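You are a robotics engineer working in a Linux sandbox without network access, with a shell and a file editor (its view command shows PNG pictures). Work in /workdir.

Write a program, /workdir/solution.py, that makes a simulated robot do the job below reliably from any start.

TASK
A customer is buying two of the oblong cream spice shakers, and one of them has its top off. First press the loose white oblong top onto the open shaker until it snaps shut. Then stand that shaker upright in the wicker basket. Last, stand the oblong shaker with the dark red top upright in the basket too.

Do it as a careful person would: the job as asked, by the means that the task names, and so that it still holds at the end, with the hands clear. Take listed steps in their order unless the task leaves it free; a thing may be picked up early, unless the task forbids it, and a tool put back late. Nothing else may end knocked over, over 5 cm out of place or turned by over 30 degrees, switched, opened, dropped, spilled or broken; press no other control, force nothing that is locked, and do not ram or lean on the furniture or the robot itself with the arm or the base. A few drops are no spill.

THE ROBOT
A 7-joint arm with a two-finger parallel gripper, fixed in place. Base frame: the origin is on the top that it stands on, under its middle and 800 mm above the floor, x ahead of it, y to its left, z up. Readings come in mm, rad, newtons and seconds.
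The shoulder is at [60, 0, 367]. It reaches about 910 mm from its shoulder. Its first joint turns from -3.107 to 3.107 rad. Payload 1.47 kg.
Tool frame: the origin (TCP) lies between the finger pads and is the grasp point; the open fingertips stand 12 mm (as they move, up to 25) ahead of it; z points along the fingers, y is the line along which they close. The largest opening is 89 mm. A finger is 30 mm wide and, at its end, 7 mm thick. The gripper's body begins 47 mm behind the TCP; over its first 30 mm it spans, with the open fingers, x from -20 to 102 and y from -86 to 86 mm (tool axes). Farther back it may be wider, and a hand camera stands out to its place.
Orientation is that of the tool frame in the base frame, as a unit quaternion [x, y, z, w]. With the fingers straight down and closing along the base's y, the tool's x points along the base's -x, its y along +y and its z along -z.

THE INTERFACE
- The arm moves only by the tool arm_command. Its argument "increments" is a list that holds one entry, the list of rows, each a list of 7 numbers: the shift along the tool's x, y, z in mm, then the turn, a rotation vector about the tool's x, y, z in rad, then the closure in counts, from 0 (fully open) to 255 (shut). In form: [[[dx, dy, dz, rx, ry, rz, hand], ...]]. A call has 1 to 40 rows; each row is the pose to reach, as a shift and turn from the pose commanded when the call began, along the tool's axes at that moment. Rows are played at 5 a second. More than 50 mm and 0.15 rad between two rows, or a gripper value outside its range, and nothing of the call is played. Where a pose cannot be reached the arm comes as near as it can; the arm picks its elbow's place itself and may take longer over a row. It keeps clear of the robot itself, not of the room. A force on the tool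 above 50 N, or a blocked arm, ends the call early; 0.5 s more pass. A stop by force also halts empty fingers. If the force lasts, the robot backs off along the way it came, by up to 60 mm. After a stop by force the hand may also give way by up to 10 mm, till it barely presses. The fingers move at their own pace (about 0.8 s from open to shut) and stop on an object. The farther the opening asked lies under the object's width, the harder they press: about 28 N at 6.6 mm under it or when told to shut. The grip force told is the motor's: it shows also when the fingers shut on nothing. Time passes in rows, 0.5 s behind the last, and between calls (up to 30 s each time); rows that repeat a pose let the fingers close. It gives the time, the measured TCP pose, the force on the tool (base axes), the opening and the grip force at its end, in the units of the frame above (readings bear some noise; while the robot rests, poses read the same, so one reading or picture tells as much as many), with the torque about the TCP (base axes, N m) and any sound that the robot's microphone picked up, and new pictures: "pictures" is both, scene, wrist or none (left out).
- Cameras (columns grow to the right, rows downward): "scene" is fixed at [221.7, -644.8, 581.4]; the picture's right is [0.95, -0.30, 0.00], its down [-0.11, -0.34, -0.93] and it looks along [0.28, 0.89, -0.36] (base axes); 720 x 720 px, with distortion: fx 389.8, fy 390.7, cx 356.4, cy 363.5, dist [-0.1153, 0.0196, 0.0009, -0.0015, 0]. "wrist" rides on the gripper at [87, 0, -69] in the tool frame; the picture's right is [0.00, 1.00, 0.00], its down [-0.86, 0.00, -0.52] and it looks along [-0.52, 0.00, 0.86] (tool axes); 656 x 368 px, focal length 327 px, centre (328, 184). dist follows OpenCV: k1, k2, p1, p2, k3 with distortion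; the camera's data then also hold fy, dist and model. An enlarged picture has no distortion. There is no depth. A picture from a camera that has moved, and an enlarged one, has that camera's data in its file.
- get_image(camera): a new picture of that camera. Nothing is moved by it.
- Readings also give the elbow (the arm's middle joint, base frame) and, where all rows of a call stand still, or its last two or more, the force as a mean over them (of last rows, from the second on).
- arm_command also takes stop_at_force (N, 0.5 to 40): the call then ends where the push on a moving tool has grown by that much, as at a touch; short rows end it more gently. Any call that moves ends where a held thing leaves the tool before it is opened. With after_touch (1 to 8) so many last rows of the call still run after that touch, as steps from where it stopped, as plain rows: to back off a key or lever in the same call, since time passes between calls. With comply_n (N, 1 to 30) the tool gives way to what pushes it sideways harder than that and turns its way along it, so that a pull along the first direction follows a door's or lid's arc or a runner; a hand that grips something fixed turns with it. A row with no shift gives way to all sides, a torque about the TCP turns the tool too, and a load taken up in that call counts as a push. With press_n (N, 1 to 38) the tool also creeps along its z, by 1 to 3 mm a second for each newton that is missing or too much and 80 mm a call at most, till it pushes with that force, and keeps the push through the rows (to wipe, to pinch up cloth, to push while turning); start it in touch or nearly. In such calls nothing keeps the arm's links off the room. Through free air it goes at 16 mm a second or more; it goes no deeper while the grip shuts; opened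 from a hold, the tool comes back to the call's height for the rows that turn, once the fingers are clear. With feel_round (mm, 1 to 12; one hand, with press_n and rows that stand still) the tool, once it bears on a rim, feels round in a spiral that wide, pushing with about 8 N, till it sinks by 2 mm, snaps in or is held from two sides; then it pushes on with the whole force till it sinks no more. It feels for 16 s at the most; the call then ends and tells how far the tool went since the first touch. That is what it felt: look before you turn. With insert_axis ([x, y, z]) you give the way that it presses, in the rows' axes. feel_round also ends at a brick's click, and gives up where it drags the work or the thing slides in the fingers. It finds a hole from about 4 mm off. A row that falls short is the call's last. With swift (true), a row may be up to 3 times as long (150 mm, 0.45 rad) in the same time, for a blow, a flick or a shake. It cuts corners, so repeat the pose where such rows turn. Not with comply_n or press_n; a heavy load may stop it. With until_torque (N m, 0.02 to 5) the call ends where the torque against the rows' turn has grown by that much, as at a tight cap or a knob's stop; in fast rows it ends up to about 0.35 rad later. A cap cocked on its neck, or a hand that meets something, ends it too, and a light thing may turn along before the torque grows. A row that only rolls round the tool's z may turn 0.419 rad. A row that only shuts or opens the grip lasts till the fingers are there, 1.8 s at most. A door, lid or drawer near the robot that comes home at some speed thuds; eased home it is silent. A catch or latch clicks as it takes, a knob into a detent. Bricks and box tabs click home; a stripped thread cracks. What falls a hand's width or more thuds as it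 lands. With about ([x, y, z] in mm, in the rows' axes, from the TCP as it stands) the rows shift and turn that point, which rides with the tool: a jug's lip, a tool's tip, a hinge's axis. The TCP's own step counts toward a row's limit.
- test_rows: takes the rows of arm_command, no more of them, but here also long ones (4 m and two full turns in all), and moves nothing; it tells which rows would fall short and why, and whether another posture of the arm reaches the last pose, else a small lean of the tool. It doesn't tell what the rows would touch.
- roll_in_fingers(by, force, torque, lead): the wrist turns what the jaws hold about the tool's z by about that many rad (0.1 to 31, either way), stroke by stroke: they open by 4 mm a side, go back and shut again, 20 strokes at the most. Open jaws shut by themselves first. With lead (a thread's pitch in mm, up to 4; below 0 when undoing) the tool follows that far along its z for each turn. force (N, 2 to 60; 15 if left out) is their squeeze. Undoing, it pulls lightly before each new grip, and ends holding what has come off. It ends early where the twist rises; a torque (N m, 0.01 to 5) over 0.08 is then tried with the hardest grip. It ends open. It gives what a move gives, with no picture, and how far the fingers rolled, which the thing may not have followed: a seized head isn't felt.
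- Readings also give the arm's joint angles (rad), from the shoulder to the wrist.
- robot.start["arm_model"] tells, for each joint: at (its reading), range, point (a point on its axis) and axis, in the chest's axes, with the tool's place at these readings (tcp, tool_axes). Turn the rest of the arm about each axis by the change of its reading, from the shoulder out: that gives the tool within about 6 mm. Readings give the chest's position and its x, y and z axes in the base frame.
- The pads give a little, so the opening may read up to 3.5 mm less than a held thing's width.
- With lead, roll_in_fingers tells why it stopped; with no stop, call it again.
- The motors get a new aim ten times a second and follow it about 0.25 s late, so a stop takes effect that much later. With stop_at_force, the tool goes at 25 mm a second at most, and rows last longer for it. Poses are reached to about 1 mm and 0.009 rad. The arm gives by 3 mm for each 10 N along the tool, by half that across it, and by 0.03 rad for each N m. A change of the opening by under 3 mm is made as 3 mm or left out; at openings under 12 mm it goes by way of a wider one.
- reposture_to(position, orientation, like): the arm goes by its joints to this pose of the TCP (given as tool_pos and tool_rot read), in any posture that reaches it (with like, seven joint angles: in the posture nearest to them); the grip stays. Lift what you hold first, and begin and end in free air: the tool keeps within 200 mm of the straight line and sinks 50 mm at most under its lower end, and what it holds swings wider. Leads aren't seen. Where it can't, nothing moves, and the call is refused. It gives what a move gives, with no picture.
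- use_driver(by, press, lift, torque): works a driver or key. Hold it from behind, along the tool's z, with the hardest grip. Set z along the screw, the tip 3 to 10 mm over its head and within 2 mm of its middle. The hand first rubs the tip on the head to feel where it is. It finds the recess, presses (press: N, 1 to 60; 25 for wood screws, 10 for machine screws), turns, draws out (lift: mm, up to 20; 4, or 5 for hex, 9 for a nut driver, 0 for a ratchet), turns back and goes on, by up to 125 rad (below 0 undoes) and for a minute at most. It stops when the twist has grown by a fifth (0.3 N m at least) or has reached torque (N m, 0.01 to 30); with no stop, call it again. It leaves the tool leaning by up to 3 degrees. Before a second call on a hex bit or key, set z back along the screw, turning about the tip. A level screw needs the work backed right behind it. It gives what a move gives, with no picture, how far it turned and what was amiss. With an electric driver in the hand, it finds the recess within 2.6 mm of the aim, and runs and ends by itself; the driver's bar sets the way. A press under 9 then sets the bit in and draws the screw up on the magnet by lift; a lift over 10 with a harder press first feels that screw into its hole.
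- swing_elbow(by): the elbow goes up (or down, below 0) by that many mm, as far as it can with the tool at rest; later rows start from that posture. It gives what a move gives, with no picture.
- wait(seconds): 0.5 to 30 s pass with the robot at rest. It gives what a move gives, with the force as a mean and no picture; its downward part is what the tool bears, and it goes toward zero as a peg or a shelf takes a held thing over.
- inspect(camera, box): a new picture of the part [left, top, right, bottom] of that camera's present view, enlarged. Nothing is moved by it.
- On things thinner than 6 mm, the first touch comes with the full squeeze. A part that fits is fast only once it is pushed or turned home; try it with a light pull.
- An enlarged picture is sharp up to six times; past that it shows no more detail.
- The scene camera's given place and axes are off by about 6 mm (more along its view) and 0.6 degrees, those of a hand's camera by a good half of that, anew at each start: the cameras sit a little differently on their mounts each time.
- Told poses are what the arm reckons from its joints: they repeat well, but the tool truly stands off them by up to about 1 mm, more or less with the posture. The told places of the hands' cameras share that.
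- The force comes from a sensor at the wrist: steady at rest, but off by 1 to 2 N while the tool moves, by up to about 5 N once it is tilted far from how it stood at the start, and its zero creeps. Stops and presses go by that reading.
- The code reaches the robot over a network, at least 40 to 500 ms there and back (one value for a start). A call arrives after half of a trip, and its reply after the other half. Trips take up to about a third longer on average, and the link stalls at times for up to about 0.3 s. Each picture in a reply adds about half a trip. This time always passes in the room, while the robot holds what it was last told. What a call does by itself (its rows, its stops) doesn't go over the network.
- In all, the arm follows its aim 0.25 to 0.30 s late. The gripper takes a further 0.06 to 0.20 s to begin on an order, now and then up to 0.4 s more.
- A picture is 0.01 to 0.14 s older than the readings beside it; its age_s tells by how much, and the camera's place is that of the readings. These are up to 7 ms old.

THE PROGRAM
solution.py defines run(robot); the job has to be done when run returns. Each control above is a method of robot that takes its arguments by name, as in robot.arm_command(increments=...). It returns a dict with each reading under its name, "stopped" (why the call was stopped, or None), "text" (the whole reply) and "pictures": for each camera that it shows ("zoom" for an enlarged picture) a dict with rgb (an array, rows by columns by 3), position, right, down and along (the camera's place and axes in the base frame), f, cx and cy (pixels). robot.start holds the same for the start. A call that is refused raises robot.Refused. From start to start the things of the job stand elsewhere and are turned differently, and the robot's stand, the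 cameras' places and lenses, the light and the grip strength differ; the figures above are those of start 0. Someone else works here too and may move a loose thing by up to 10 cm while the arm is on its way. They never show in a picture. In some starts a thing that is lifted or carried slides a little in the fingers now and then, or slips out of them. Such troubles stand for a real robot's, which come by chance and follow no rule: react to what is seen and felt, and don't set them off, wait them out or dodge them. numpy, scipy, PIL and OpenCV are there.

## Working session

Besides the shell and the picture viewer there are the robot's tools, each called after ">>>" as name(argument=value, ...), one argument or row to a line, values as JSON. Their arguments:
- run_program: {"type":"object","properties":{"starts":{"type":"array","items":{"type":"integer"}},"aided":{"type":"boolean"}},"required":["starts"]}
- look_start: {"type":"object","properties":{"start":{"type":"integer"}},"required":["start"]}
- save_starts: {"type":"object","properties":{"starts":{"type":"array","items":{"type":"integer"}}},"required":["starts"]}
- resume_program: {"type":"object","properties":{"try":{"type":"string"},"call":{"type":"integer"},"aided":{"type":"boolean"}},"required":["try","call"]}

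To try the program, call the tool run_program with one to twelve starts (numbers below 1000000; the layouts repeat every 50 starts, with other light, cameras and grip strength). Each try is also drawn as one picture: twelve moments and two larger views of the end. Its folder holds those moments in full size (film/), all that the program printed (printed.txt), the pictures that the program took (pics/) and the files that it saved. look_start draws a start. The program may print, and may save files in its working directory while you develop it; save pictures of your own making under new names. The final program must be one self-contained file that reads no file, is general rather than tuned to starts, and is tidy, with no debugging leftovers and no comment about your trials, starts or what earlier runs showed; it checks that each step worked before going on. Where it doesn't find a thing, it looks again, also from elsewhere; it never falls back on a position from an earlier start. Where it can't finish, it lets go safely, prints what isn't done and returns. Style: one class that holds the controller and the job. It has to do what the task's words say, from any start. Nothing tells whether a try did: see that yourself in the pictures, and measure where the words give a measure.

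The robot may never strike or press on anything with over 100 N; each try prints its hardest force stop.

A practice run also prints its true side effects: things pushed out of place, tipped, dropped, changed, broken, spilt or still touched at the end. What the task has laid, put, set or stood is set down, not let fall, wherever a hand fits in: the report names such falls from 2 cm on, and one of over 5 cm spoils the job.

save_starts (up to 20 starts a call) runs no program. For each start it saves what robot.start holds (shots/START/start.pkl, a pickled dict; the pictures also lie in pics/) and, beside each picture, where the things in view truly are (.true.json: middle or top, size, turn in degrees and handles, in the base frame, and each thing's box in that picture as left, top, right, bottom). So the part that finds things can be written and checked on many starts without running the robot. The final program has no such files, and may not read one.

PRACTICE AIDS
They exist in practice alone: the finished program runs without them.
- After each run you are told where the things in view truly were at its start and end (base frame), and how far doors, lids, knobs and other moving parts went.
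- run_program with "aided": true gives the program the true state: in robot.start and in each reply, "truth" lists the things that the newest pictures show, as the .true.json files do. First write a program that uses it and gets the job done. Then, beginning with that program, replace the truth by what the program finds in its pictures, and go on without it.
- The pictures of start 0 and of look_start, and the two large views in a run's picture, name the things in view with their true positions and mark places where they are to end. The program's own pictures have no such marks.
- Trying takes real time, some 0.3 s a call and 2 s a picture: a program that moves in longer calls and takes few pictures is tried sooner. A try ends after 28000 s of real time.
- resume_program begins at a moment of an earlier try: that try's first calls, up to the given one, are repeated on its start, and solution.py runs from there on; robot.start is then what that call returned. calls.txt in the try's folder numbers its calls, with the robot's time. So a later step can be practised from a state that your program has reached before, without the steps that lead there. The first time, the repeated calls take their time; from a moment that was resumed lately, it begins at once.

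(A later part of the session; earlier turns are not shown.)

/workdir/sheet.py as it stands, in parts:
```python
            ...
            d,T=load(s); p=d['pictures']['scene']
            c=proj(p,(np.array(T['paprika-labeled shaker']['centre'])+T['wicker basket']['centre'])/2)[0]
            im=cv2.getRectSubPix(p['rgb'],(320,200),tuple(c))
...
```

View /workdir/view/sheet0.png

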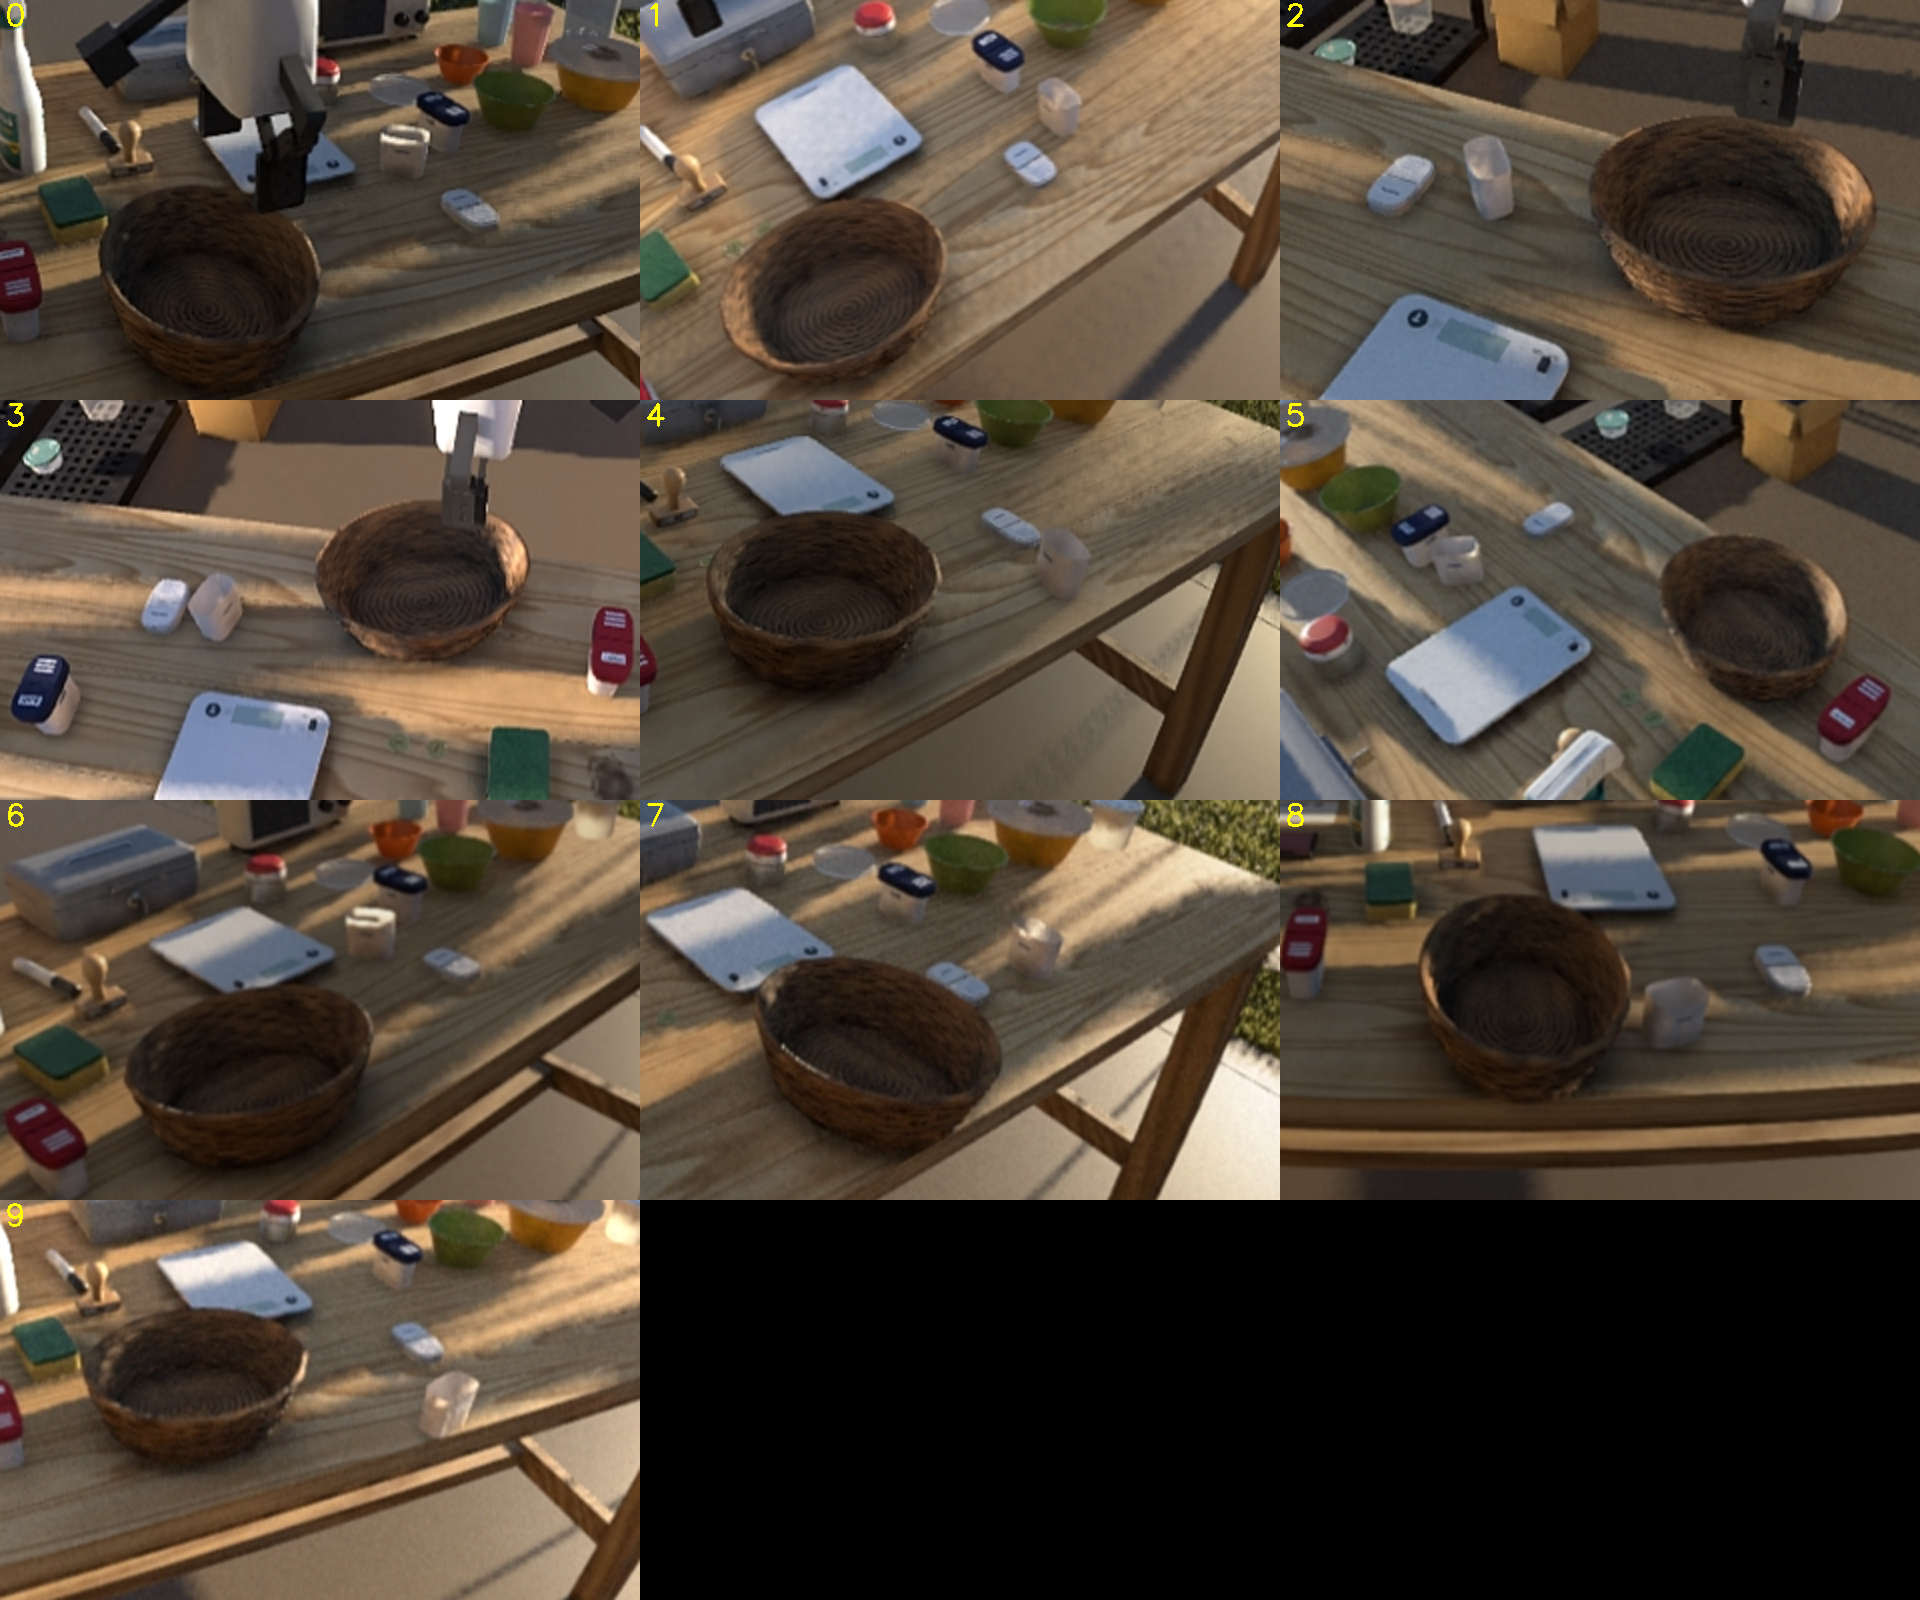

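View /workdir/view/sheet3.png

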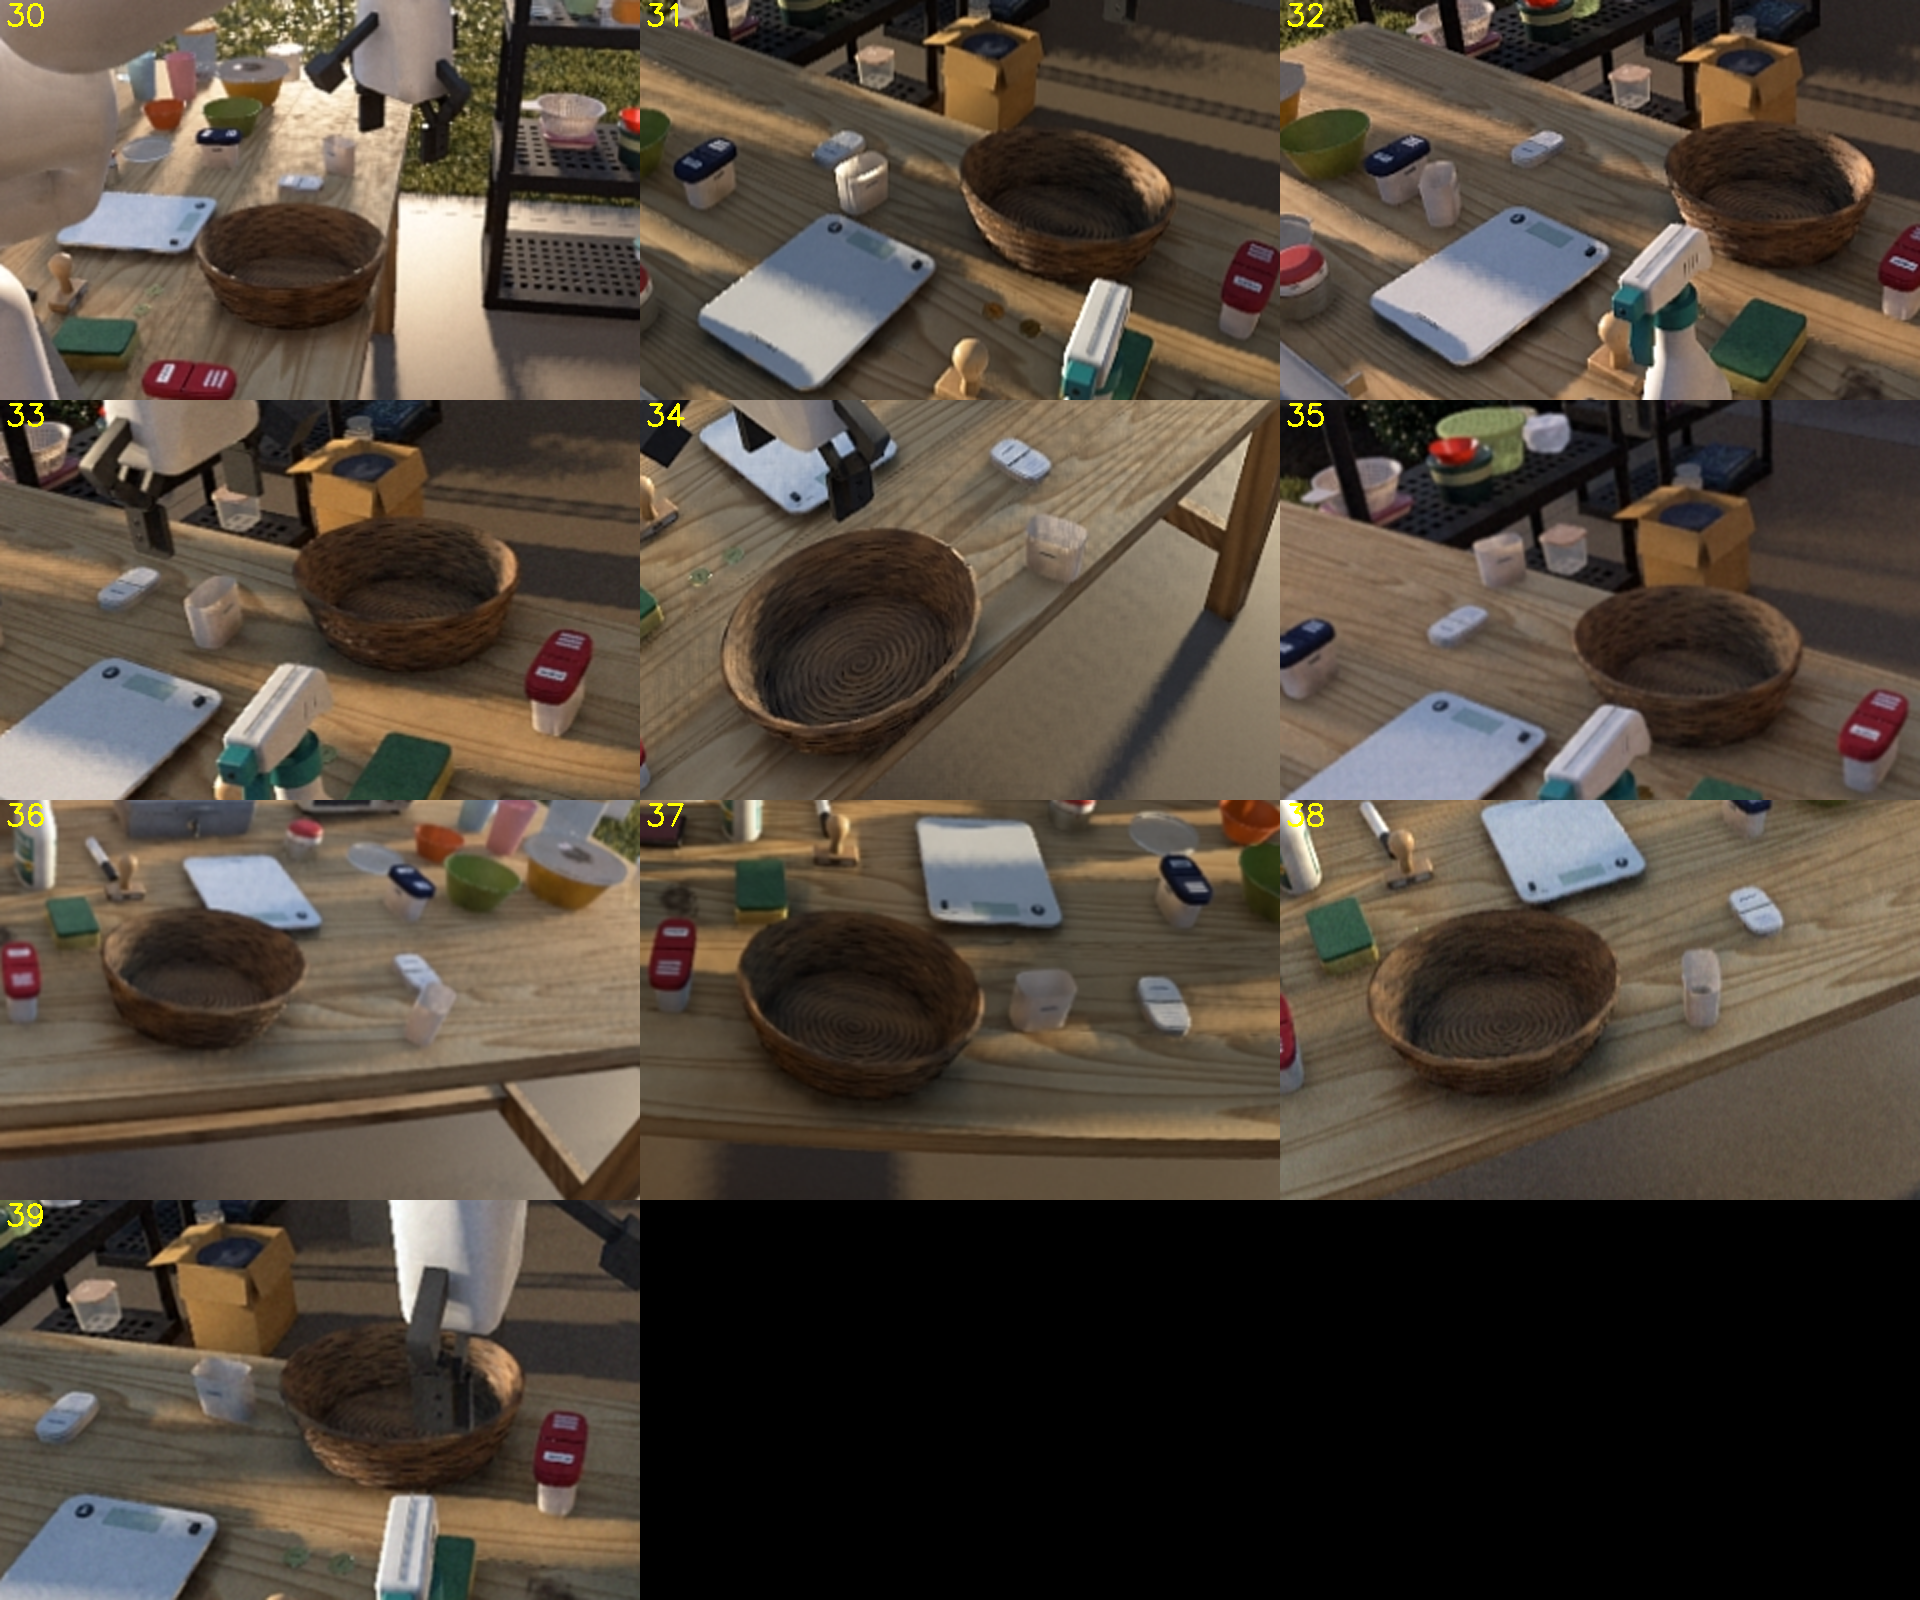

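>>> look_start(
  start=30,
)

```text
time: 0.0
tool_pos: [485.5, 5.0, 301.5]
tool_rot: [0.0, 1.0, 0.003, 0.0]
ft_force: [0.0, 0.0, 0.0]
wrist_torque: [0.0, 0.0, 0.0]
gripper_width: 88.8
finger_force: 0.1
joint angles: [-1.583, 0.754, 1.833, 2.192, -0.754, 1.283, -2.541]
elbow: [108.9, -190.8, 589.9]
chest position: [-0.0, 0.1, 366.8]
chest axes: [[1.0, 0.0004, 0.0], [-0.0004, 1.0, 0.0], [0.0, 0.0, 1.0]]
pictures: runs/004_start30/pics/000_scene.png, runs/004_start30/pics/000_wrist.png
```

```bash
cd /workdir; cat > lib0.py <<'E'
import numpy as np, cv2, pickle
from scipy.spatial.transform import Rotation as Rot

def tool_frame(yaw, lean=0.0):
    """tool x points toward heading yaw (camera on the far side); lean tips the fingers toward that heading"""
    c,s=np.cos(yaw),np.sin(yaw)
    h=np.array([c,s,0]); up=np.array([0,0,1.])
    z=np.sin(lean)*h-np.cos(lean)*up
    x=np.cos(lean)*h+np.sin(lean)*up
    return np.column_stack([x,np.cross(z,x),z])

class Base:
    def __init__(s,robot):
        s.r=robot; s.take(robot.start); s.hand=0; s.n=0
    def take(s,o):
        s.o=o; s.p=np.array(o['tool_pos']); s.R=Rot.from_quat(o['tool_rot']).as_matrix(); return o
    def move(s,p,R=None,step=45,turn=0.14,hold=0,**kw):
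        R=s.R if R is None else R
        d=s.R.T@(np.array(p,float)-s.p); w=Rot.from_matrix(s.R.T@R).as_rotvec()
        n=int(max(1,np.ceil(np.linalg.norm(d)/step),np.ceil(np.linalg.norm(w)/turn)))
        rows=[[*map(float,d*k/n),*map(float,w*k/n),s.hand] for k in range(1,n+1)]
        rows+=[rows[-1]]*hold
        o=s.take(s.r.arm_command(increments=[rows],**kw))
        s.log('move',np.round(p,1))
        return o
    def log(s,*a):
        o=s.o
        print(*a,'->',o['tool_pos'],o['tool_rot'],'F',o['ft_force'],'T',o['wrist_torque'],'w',o['gripper_width'],o['finger_force'],o['joint angles'],'STOP',o['stopped'])
    def grip(s,w,n=2):
        s.hand=float(np.clip((89-w)/89*255,0,255))
        o=s.take(s.r.arm_command(increments=[[[0,0,0,0,0,0,s.hand]]*n])); s.log('grip',w); return o
    def repo(s,p,R,like=None):
        kw={} if like is None else dict(like=like)
        o=s.take(s.r.reposture_to(position=list(map(float,p)),orientation=list(map(float,Rot.from_matrix(R).as_quat())),**kw)); s.log('repo',p); return o
    def pic(s,cam='wrist'):
        return s.r.get_image(camera=cam)['pictures'][cam]
    def zoom(s,pic,P,half,cam='wrist'):
        c=proj(pic,P)[0]; H,W=pic['rgb'].shape[:2]
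        hx=half; hy=half*H/W
        box=[int(max(0,c[0]-hx)),int(max(0,c[1]-hy)),int(min(W,c[0]+hx)),int(min(H,c[1]+hy))]
        o=s.r.inspect(camera=cam,box=box); print('zoom',box,o['text'][:300])
        return o['pictures']['zoom']
def proj(p,P):
    P=np.atleast_2d(np.array(P,float))-p['position']
    x=P@p['right']/(P@p['along']); y=P@p['down']/(P@p['along'])
    if 'dist' in p:
        k1,k2,p1,p2,k3=p['dist']; r=x*x+y*y; g=1+k1*r+k2*r*r+k3*r**3
        x,y=x*g+2*p1*x*y+p2*(r+2*x*x), y*g+p1*(r+2*y*y)+2*p2*x*y
    return np.stack([p['cx']+p['f']*x,p['cy']+p.get('fy',p['f'])*y],1)
E
cat > e1.py <<'E'
def run(robot):
    b=Base(robot)
    T={t['name']:t for t in robot.start['truth']}
    print(list(T))
    sh=np.array(T['paprika-labeled shaker']['centre'])
    b.repo([450,0,350],tool_frame(0,0.3),like=[0,0,0,1.8,0,1.4,0])
    b.move([650,0,300],tool_frame(0,0.55),pictures='both')
    print(b.o['text']); print([ (t['name'],t['centre']) for t in b.o['truth']])
    top=np.array([780,0,8])
    b.move([740,0,110],tool_frame(0,0.55))
    p=b.pic(); print({k:v for k,v in p.items() if k!='rgb'})
    z=b.zoom(p,top,170); print({k:(v if k!='rgb' else v.shape) for k,v in z.items()})
    b.move(sh+[-50,0,110],tool_frame(0,0.55))
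    p=b.pic(); b.zoom(p,sh,170)
    b.move(sh+[-50,0,200],tool_frame(0,0.55))
    b.move([720,0,200],tool_frame(0,0.2))
    b.move([740,0,110],tool_frame(0,0.0))
    p=b.pic(); b.zoom(p,top,170)
    sp=b.pic('scene'); b.zoom(sp,top,60,'scene'); b.zoom(sp,sh,60,'scene'); b.zoom(sp,[270,20,40],60,'scene')
    b.move([700,0,200],tool_frame(0,0.0))
    b.move([450,0,250],tool_frame(0,0.3),pictures='wrist')
    b.move([280,20,150],tool_frame(0,0.0),pictures='wrist')
    b.move([280,20,250],tool_frame(0,0.0),pictures='wrist')
E
cat lib0.py e1.py > solution.py
```

```text
(no output)
```

>>> run_program(
  starts=[0],
  aided=true,
)

```text
start 0: the program ran to its end; ended at 20 s after 21 calls; force stops 0; side effects: none; picture: runs/005_start0/film.png
truly, at the start (base frame, mm): paprika-labeled shaker middle [819.0, 143.0, 30.0], turned -41.0 degrees; wicker basket middle [459.0, -37.0, 41.0], turned 90.0 degrees; pepper-labeled shaker middle [270.0, 20.0, 30.0], turned -90.0 degrees; pepper-labeled shaker flap middle [270.0, -4.0, 65.0], turned to -0.0 degrees (shut 0.0, open 120.0); pepper-labeled shaker top middle [270.0, 20.0, 59.0], turned -90.0 degrees
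truly, at the end (base frame, mm): paprika-labeled shaker middle [819.0, 143.0, 30.0], turned -41.0 degrees; wicker basket middle [459.0, -37.0, 41.0], turned 90.0 degrees; pepper-labeled shaker middle [270.0, 20.0, 30.0], turned -90.0 degrees; pepper-labeled shaker flap middle [270.0, -4.0, 65.0], turned to -0.0 degrees (shut 0.0, open 120.0); pepper-labeled shaker top middle [270.0, 20.0, 59.0], turned -90.0 degrees; sponge middle [360.0, 180.0, 16.0]; spray bottle middle [320.0, 350.0, 135.0], turned -80.0 degrees; rubber stamp middle [460.0, 270.0, 39.0], turned 0.0 degrees; ink pad middle [190.0, 310.0, 7.0], turned -90.0 degrees; marker cap middle [449.0, 339.0, 10.0], turned 8.0 degrees
truly, parts that move: pepper-labeled shaker flap turns from 0 (shut) to 120 (open) degrees: -0 at the start, -0 to -0 on the way, -0 at the end; scale power switch slides from 0 (shut) to 8 (open) mm: 0 at the start, 0 to 0 on the way, 0 at the end; kitchen scale tare button slides from 0 (shut) to 2 (open) mm: -0 at the start, -0 to -0 on the way, -0 at the end; paprika-labeled shaker flap turns from 0 (shut) to 120 (open) degrees: -0 at the start, -0 to -0 on the way, -0 at the end; salt-labeled shaker flap turns from 0 (shut) to 120 (open) degrees: -0 at the start, -0 to -0 on the way, -0 at the end; dial turns from 0 (shut) to 355 (open) degrees: 0 at the start, 0 to 0 on the way, 0 at the end
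F [0.2, 0.1, 0.3] T [-0.02, 0.06, -0.02] w 88.9 0.2 [-0.269, 0.827, 0.213, 1.728, -0.927, 0.091, 0.738] STOP None
{'position': array([777.8,  -1.2, 214. ]), 'right': array([-0.0027, -1.    ,  0.003 ]), 'down': array([-1.    ,  0.0027, -0.0041]), 'along': array([ 0.0041, -0.003 , -1.    ]), 'f': 327.3, 'cx': 328.0, 'cy': 184.0, 'age_s': 0.112}
zoom [155, 86, 495, 277] 1.93 times; it has an f, cx and cy of its own
{'position': array([777.8,  -1.1, 214.1]), 'right': array([-0.0025, -1.    ,  0.003 ]), 'down': array([-1.    ,  0.0025, -0.0044]), 'along': array([ 0.0044, -0.003 , -1.    ]), 'f': 630.6, 'cx': 333.8, 'cy': 188.8, 'age_s': 0.125, 'rgb': (368, 656, 3)}
move [769. 143. 140.] -> [769.0, 143.1, 140.9] [0.962, 0.0, 0.274, 0.001] F [-0.1, 0.5, 0.3] T [-0.06, 0.01, -0.05] w 88.9 0.1 [-0.009, 0.86, 0.23, 1.543, -0.887, 0.291, 0.892] STOP None
zoom [156, 72, 496, 263] 1.93 times; it has an f, cx and cy of its own
move [769. 143. 230.] -> [768.6, 142.2, 229.1] [0.962, -0.001, 0.274, -0.002] F [0.1, 0.2, 0.2] T [-0.04, 0.04, -0.03] w 88.9 0.1 [-0.093, 0.702, 0.36, 1.578, -0.75, 0.429, 0.74] STOP None
move [720   0 200] -> [720.6, 0.3, 200.9] [0.995, -0.001, 0.099, 0.0] F [0.5, 0.2, -0.3] T [-0.04, 0.07, -0.02] w 88.9 0.1 [-0.424, 0.719, 0.545, 1.553, -0.487, 0.798, 0.288] STOP None
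move [740   0 110] -> [739.6, -0.4, 110.5] [1.0, 0.001, 0.0, 0.001] F [0.4, 1.0, 0.9] T [-0.14, 0.06, 0.0] w 88.9 0.0 [-0.272, 1.059, 0.463, 1.138, -0.469, 1.045, 0.215] STOP None
zoom [156, 0, 496, 183] 1.93 times; it has an f, cx and cy of its own
zoom [432, 406, 552, 526] 5.52 times; it has an f, cx and cy of its own
zoom [414, 368, 534, 488] 5.68 times; it has an f, cx and cy of its own
zoom [221, 434, 341, 554] 5.66 times; it has an f, cx and cy of its own
move [700   0 200] -> [700.0, 0.3, 199.7] [1.0, 0.001, 0.0, 0.001] F [0.0, 0.1, -0.3] T [-0.01, 0.0, -0.01] w 88.9 0.1 [-0.38, 0.782, 0.545, 1.388, -0.428, 1.087, 0.232] STOP None
move [450   0 250] -> [450.1, 0.2, 250.5] [0.988, -0.003, 0.151, 0.0] F [-0.2, 0.2, -0.7] T [-0.02, -0.07, -0.01] w 88.9 0.0 [-0.572, -0.396, 0.62, 2.707, 0.461, 0.496, -0.328] STOP None
move [280  20 150] -> [278.4, 19.4, 151.1] [1.0, 0.002, -0.003, 0.003] F [-0.3, 0.2, -0.2] T [-0.03, -0.02, 0.01] w 88.9 0.1 [-0.311, -0.59, 0.59, 3.087, 0.539, 0.639, -0.258] STOP None
move [280  20 250] -> [281.0, 19.7, 250.3] [1.0, 0.001, 0.001, -0.003] F [0.0, -0.2, 0.1] T [0.04, 0.01, 0.0] w 88.9 0.0 [-0.3, -0.935, 0.398, 2.941, 0.36, 1.124, -0.22] STOP None
```

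```bash
cd /workdir; ls runs/005_start0 runs/005_start0/pics; head -c 2500 runs/005_start0/printed.txt; cat > mont.py <<'E'
import sys, cv2, numpy as np
out=sys.argv[1]; cols=int(sys.argv[2]); W=int(sys.argv[3])
ims=[]
for f in sys.argv[4:]:
    im=cv2.imread(f); im=cv2.resize(im,(W,int(im.shape[0]*W/im.shape[1])),interpolation=cv2.INTER_AREA if W<im.shape[1] else cv2.INTER_CUBIC)
    cv2.putText(im,'/'.join(f.split('/')[-3::2])[:-4],(4,14),0,0.45,(0,255,255),1); ims.append(im)
rows=[]
for i in range(0,len(ims),cols):
    r=ims[i:i+cols]; h=max(x.shape[0] for x in r)
    r=[np.pad(x,((0,h-x.shape[0]),(0,0),(0,0))) for x in r]+[np.zeros((h,W,3),np.uint8)]*(cols-len(r))
    rows.append(np.hstack(r))
cv2.imwrite(out,np.vstack(rows))
E
python3 mont.py view/m.png 3 656 $(ls runs/005_start0/pics/*.png | tail -n +3)
```

```text
runs/005_start0:
calls.txt
film
film.png
pics
printed.txt
solution.py

runs/005_start0/pics:
000_scene.json
000_scene.png
000_wrist.json
000_wrist.png
002_scene.json
002_scene.png
002_wrist.json
002_wrist.png
004_wrist.json
004_wrist.png
005_zoom.json
005_zoom.png
007_wrist.json
007_wrist.png
008_zoom.json
008_zoom.png
013_wrist.json
013_wrist.png
014_zoom.json
014_zoom.png
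015_scene.json
015_scene.png
016_zoom.json
016_zoom.png
017_zoom.json
017_zoom.png
018_zoom.json
018_zoom.png
020_wrist.json
020_wrist.png
021_wrist.json
021_wrist.png
023_wrist.json
023_wrist.png
['paprika-labeled shaker', 'wicker basket', 'pepper-labeled shaker', 'pepper-labeled shaker flap', 'pepper-labeled shaker top']
repo [450, 0, 350] -> [450.3, -0.5, 350.3] [0.989, -0.001, 0.151, -0.002] F [0.1, 0.0, -0.1] T [0.0, 0.0, -0.01] w 88.9 0.1 [-0.644, -0.606, 0.572, 2.527, 0.459, 0.878, -0.356] STOP None
move [650   0 300] -> [649.6, 0.5, 299.4] [0.963, 0.003, 0.269, 0.0] F [0.2, 0.7, 0.3] T [-0.1, 0.03, -0.07] w 88.9 0.1 [-0.791, 0.209, 0.787, 2.164, -0.405, 0.302, 0.293] STOP None
time: 5.6
tool_pos: [649.6, 0.5, 299.4]
tool_rot: [0.963, 0.003, 0.269, 0.0]
ft_force: [0.2, 0.7, 0.3]
wrist_torque: [-0.1, 0.03, -0.07]
gripper_width: 88.9
finger_force: 0.1
joint angles: [-0.791, 0.209, 0.787, 2.164, -0.405, 0.302, 0.293]
elbow: [154.9, -43.0, 646.0]
joints allow a turn about the tool's z of: [2.967, -3.84]
chest position: [0.1, 0.0, 366.9]
chest axes: [[1.0, 0.0, 0.0], [0.0, 1.0, 0.0], [0.0, 0.0, 1.0]]
[('paprika-labeled shaker', [819.0, 143.0, 30.0]), ('wicker basket', [459.0, -37.0, 41.0]), ('pepper-labeled shaker', [270.0, 20.0, 30.0]), ('kitchen scale tare button', [720.0, 164.0, 19.0]), ('paprika-labeled shaker flap', [840.0, 1.0, 14.0]), ('paprika-labeled shaker top', [840.0, 20.0, 8.0]), ('kitchen scale', [665.0, 250.0, 9.0]), ('salt-labeled shaker flap', [916.0, 170.0, 65.0]), ('salt-labeled shaker top', [915.0, 190.0, 59.0]), ('salt-labeled shaker', [915.0, 190.0, 30.0]), ('rubber stamp', [460.0, 270.0, 39.0]), ('sponge', [360.0, 180.0, 16.0]), ('pepper-labeled shaker flap', [270.0, -4.0, 65.0])]
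move [740   0 110] -> [740.3, -0.7, 109.6] [0.963, -0.001, 0.27, 0.002] F [0.2, 0.1, 0.3] T [-0.02, 0.06, -0.02] w 88.9 0.2 [-0.269, 0.827, 0.213, 1.728, -0.927, 0.091, 0.738] STOP None
{'position': array([777.8,  -1.2, 214. ]), 'right': array([-0.0027, -1.    ,  0.003 ]), 'down': array([-1.    ,  0.0027, -0.0041]), 'along': array([ 0.0041, -0.003 , -1.    ]), 'f': 327.3, 'cx': 328.0, 'cy': 184.0, 'age_s': 0.112}
zoom [155, 86, 495, 277] 1.93 times; it has an f, cx and cy of its own
{'position': array([777.8,  -1.1, 214.1]), 'right': array([-0.0025, -1.    ,  0.003 ]), 'down': array([-1.    ,  0.0025, -0.0044]), 'along': array([ 0.0044, -0.003 , -1.    ]), 'f': 630.6, 'cx': 333.8, 'cy': 188.8, 'age_s': 0.125, 'rgb': (368, 656, 3)}
move [769. 143. 140.] -> [769.0, 143.1, 140.9] [0.962, 0.0, 0.274, 0.001] F [-0.1, 0.5, 0.3] T [-0.06, 0.01, -0.05] w 88.9 0.1 [-0.009, 0.86, 0.23, 1.543, -0.887, 0.291, 0.892] STOP None
zoom [156, 72, 496, 263] 1.93 time
```

View /workdir/view/m.png

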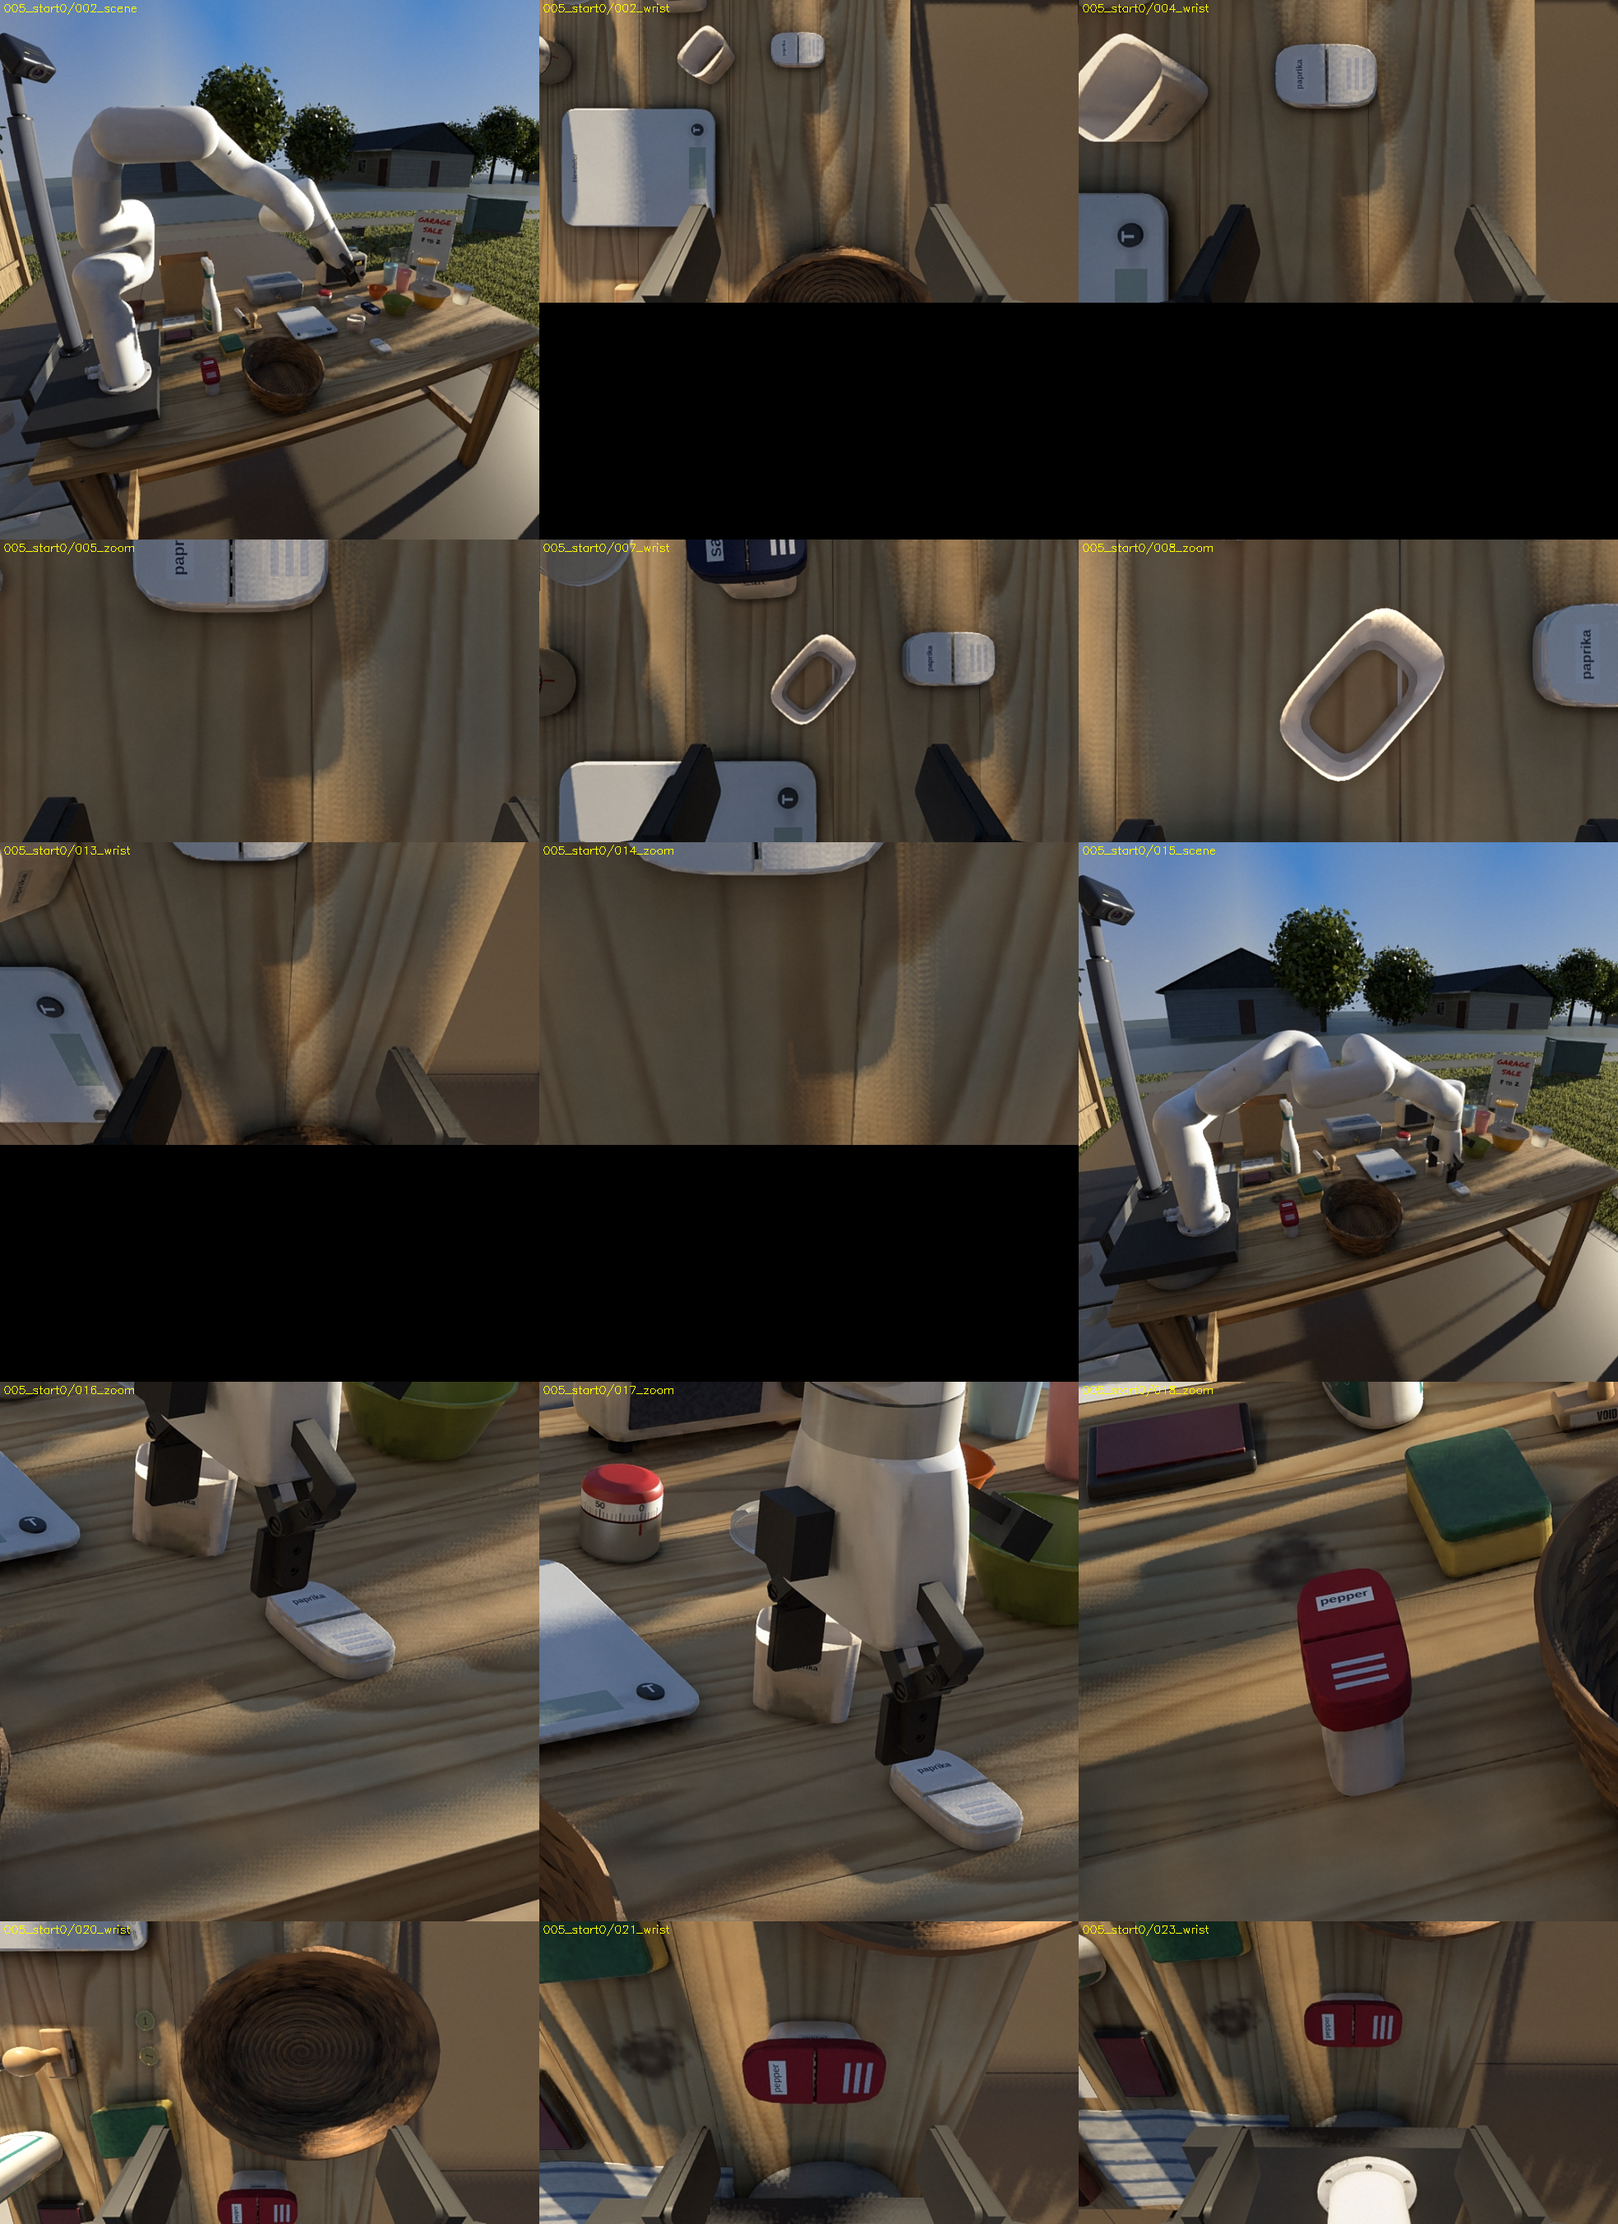

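```bash
cd /workdir; cat >> lib0.py <<'E'
def tip(w):
    y=35.465-(88.9-w)/2
    return 12+np.sqrt(55**2-y*y)-42.04
def truth(b,cam='both'):
    o=b.take(b.r.arm_command(increments=[[[0,0,0,0,0,0,b.hand]]],pictures=cam))
    T={t['name']:t for t in o['truth']}
    for k,t in T.items():
        if 'paprika' in k: print('   TRUTH',t)
    return T,o['pictures']
def extra(b):
    print('   TEXT',[l for l in b.o['text'].split('\n') if not l.startswith(('time','tool_','ft_','wrist_t','gripper_','finger_','joint','elbow','chest'))])
E
cat > e2.py <<'E'
def run(robot):
    b=Base(robot)
    b.repo([450,0,350],tool_frame(0,0.3),like=[0,0,0,1.8,0,1.4,0])
    b.move([720,0,200],tool_frame(0,0.55))
    T,_=truth(b)
    top=np.array(T['paprika-labeled shaker top']['centre']); sh=np.array(T['paprika-labeled shaker']['centre']); sy=np.radians(T['paprika-labeled shaker']['yaw']-90)
    L=0.48
    R=tool_frame(0,L)
    b.move([top[0]-20,top[1],70],R); b.move([top[0]-20,top[1],70],R)
    p=b.pic(); b.zoom(p,top,170)
    z=tip(74)*np.cos(L)+15*np.sin(L)+1.5
    b.move([top[0],top[1],z+20],R)
    b.move([top[0],top[1],z],R,step=5,stop_at_force=6); b.move([top[0],top[1],z],R,pictures='wrist')
    b.grip(60,4); extra(b)
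    T,P=truth(b); b.zoom(P['scene'],top,50,'scene')
    b.move([top[0]-20,top[1],z+80],R,step=20); extra(b)
    T,P=truth(b)
    t2=np.array(T['paprika-labeled shaker top']['centre'])
    off=b.R.T@(t2-b.p); print('off',off)
    R2=tool_frame(sy,L)
    tgt=np.array([sh[0],sh[1],59.])-R2@off
    b.move(tgt+[-30,0,35],R2); b.move(tgt+[-30,0,35],R2,pictures='wrist')
    b.move(tgt+[0,0,20],R2); b.move(tgt+[0,0,20],R2)
    T,P=truth(b); b.zoom(P['scene'],sh,50,'scene')
    for dz in [12,10,8,6,4,2,0,-2,-4,-6,-8,-10]:
        b.move(tgt+[0,0,dz],R2,hold=2); extra(b)
        if abs(b.o['ft_force'][2])>35: break
    T,P=truth(b); b.zoom(P['scene'],sh,50,'scene')
    b.move(tgt+[0,0,0],R2,hold=2)
    b.grip(89,4)
    b.move(tgt+[0,0,60],R2)
    T,P=truth(b); b.zoom(P['scene'],sh,50,'scene')
E
cat lib0.py e2.py > solution.py
```

```text
(no output)
```

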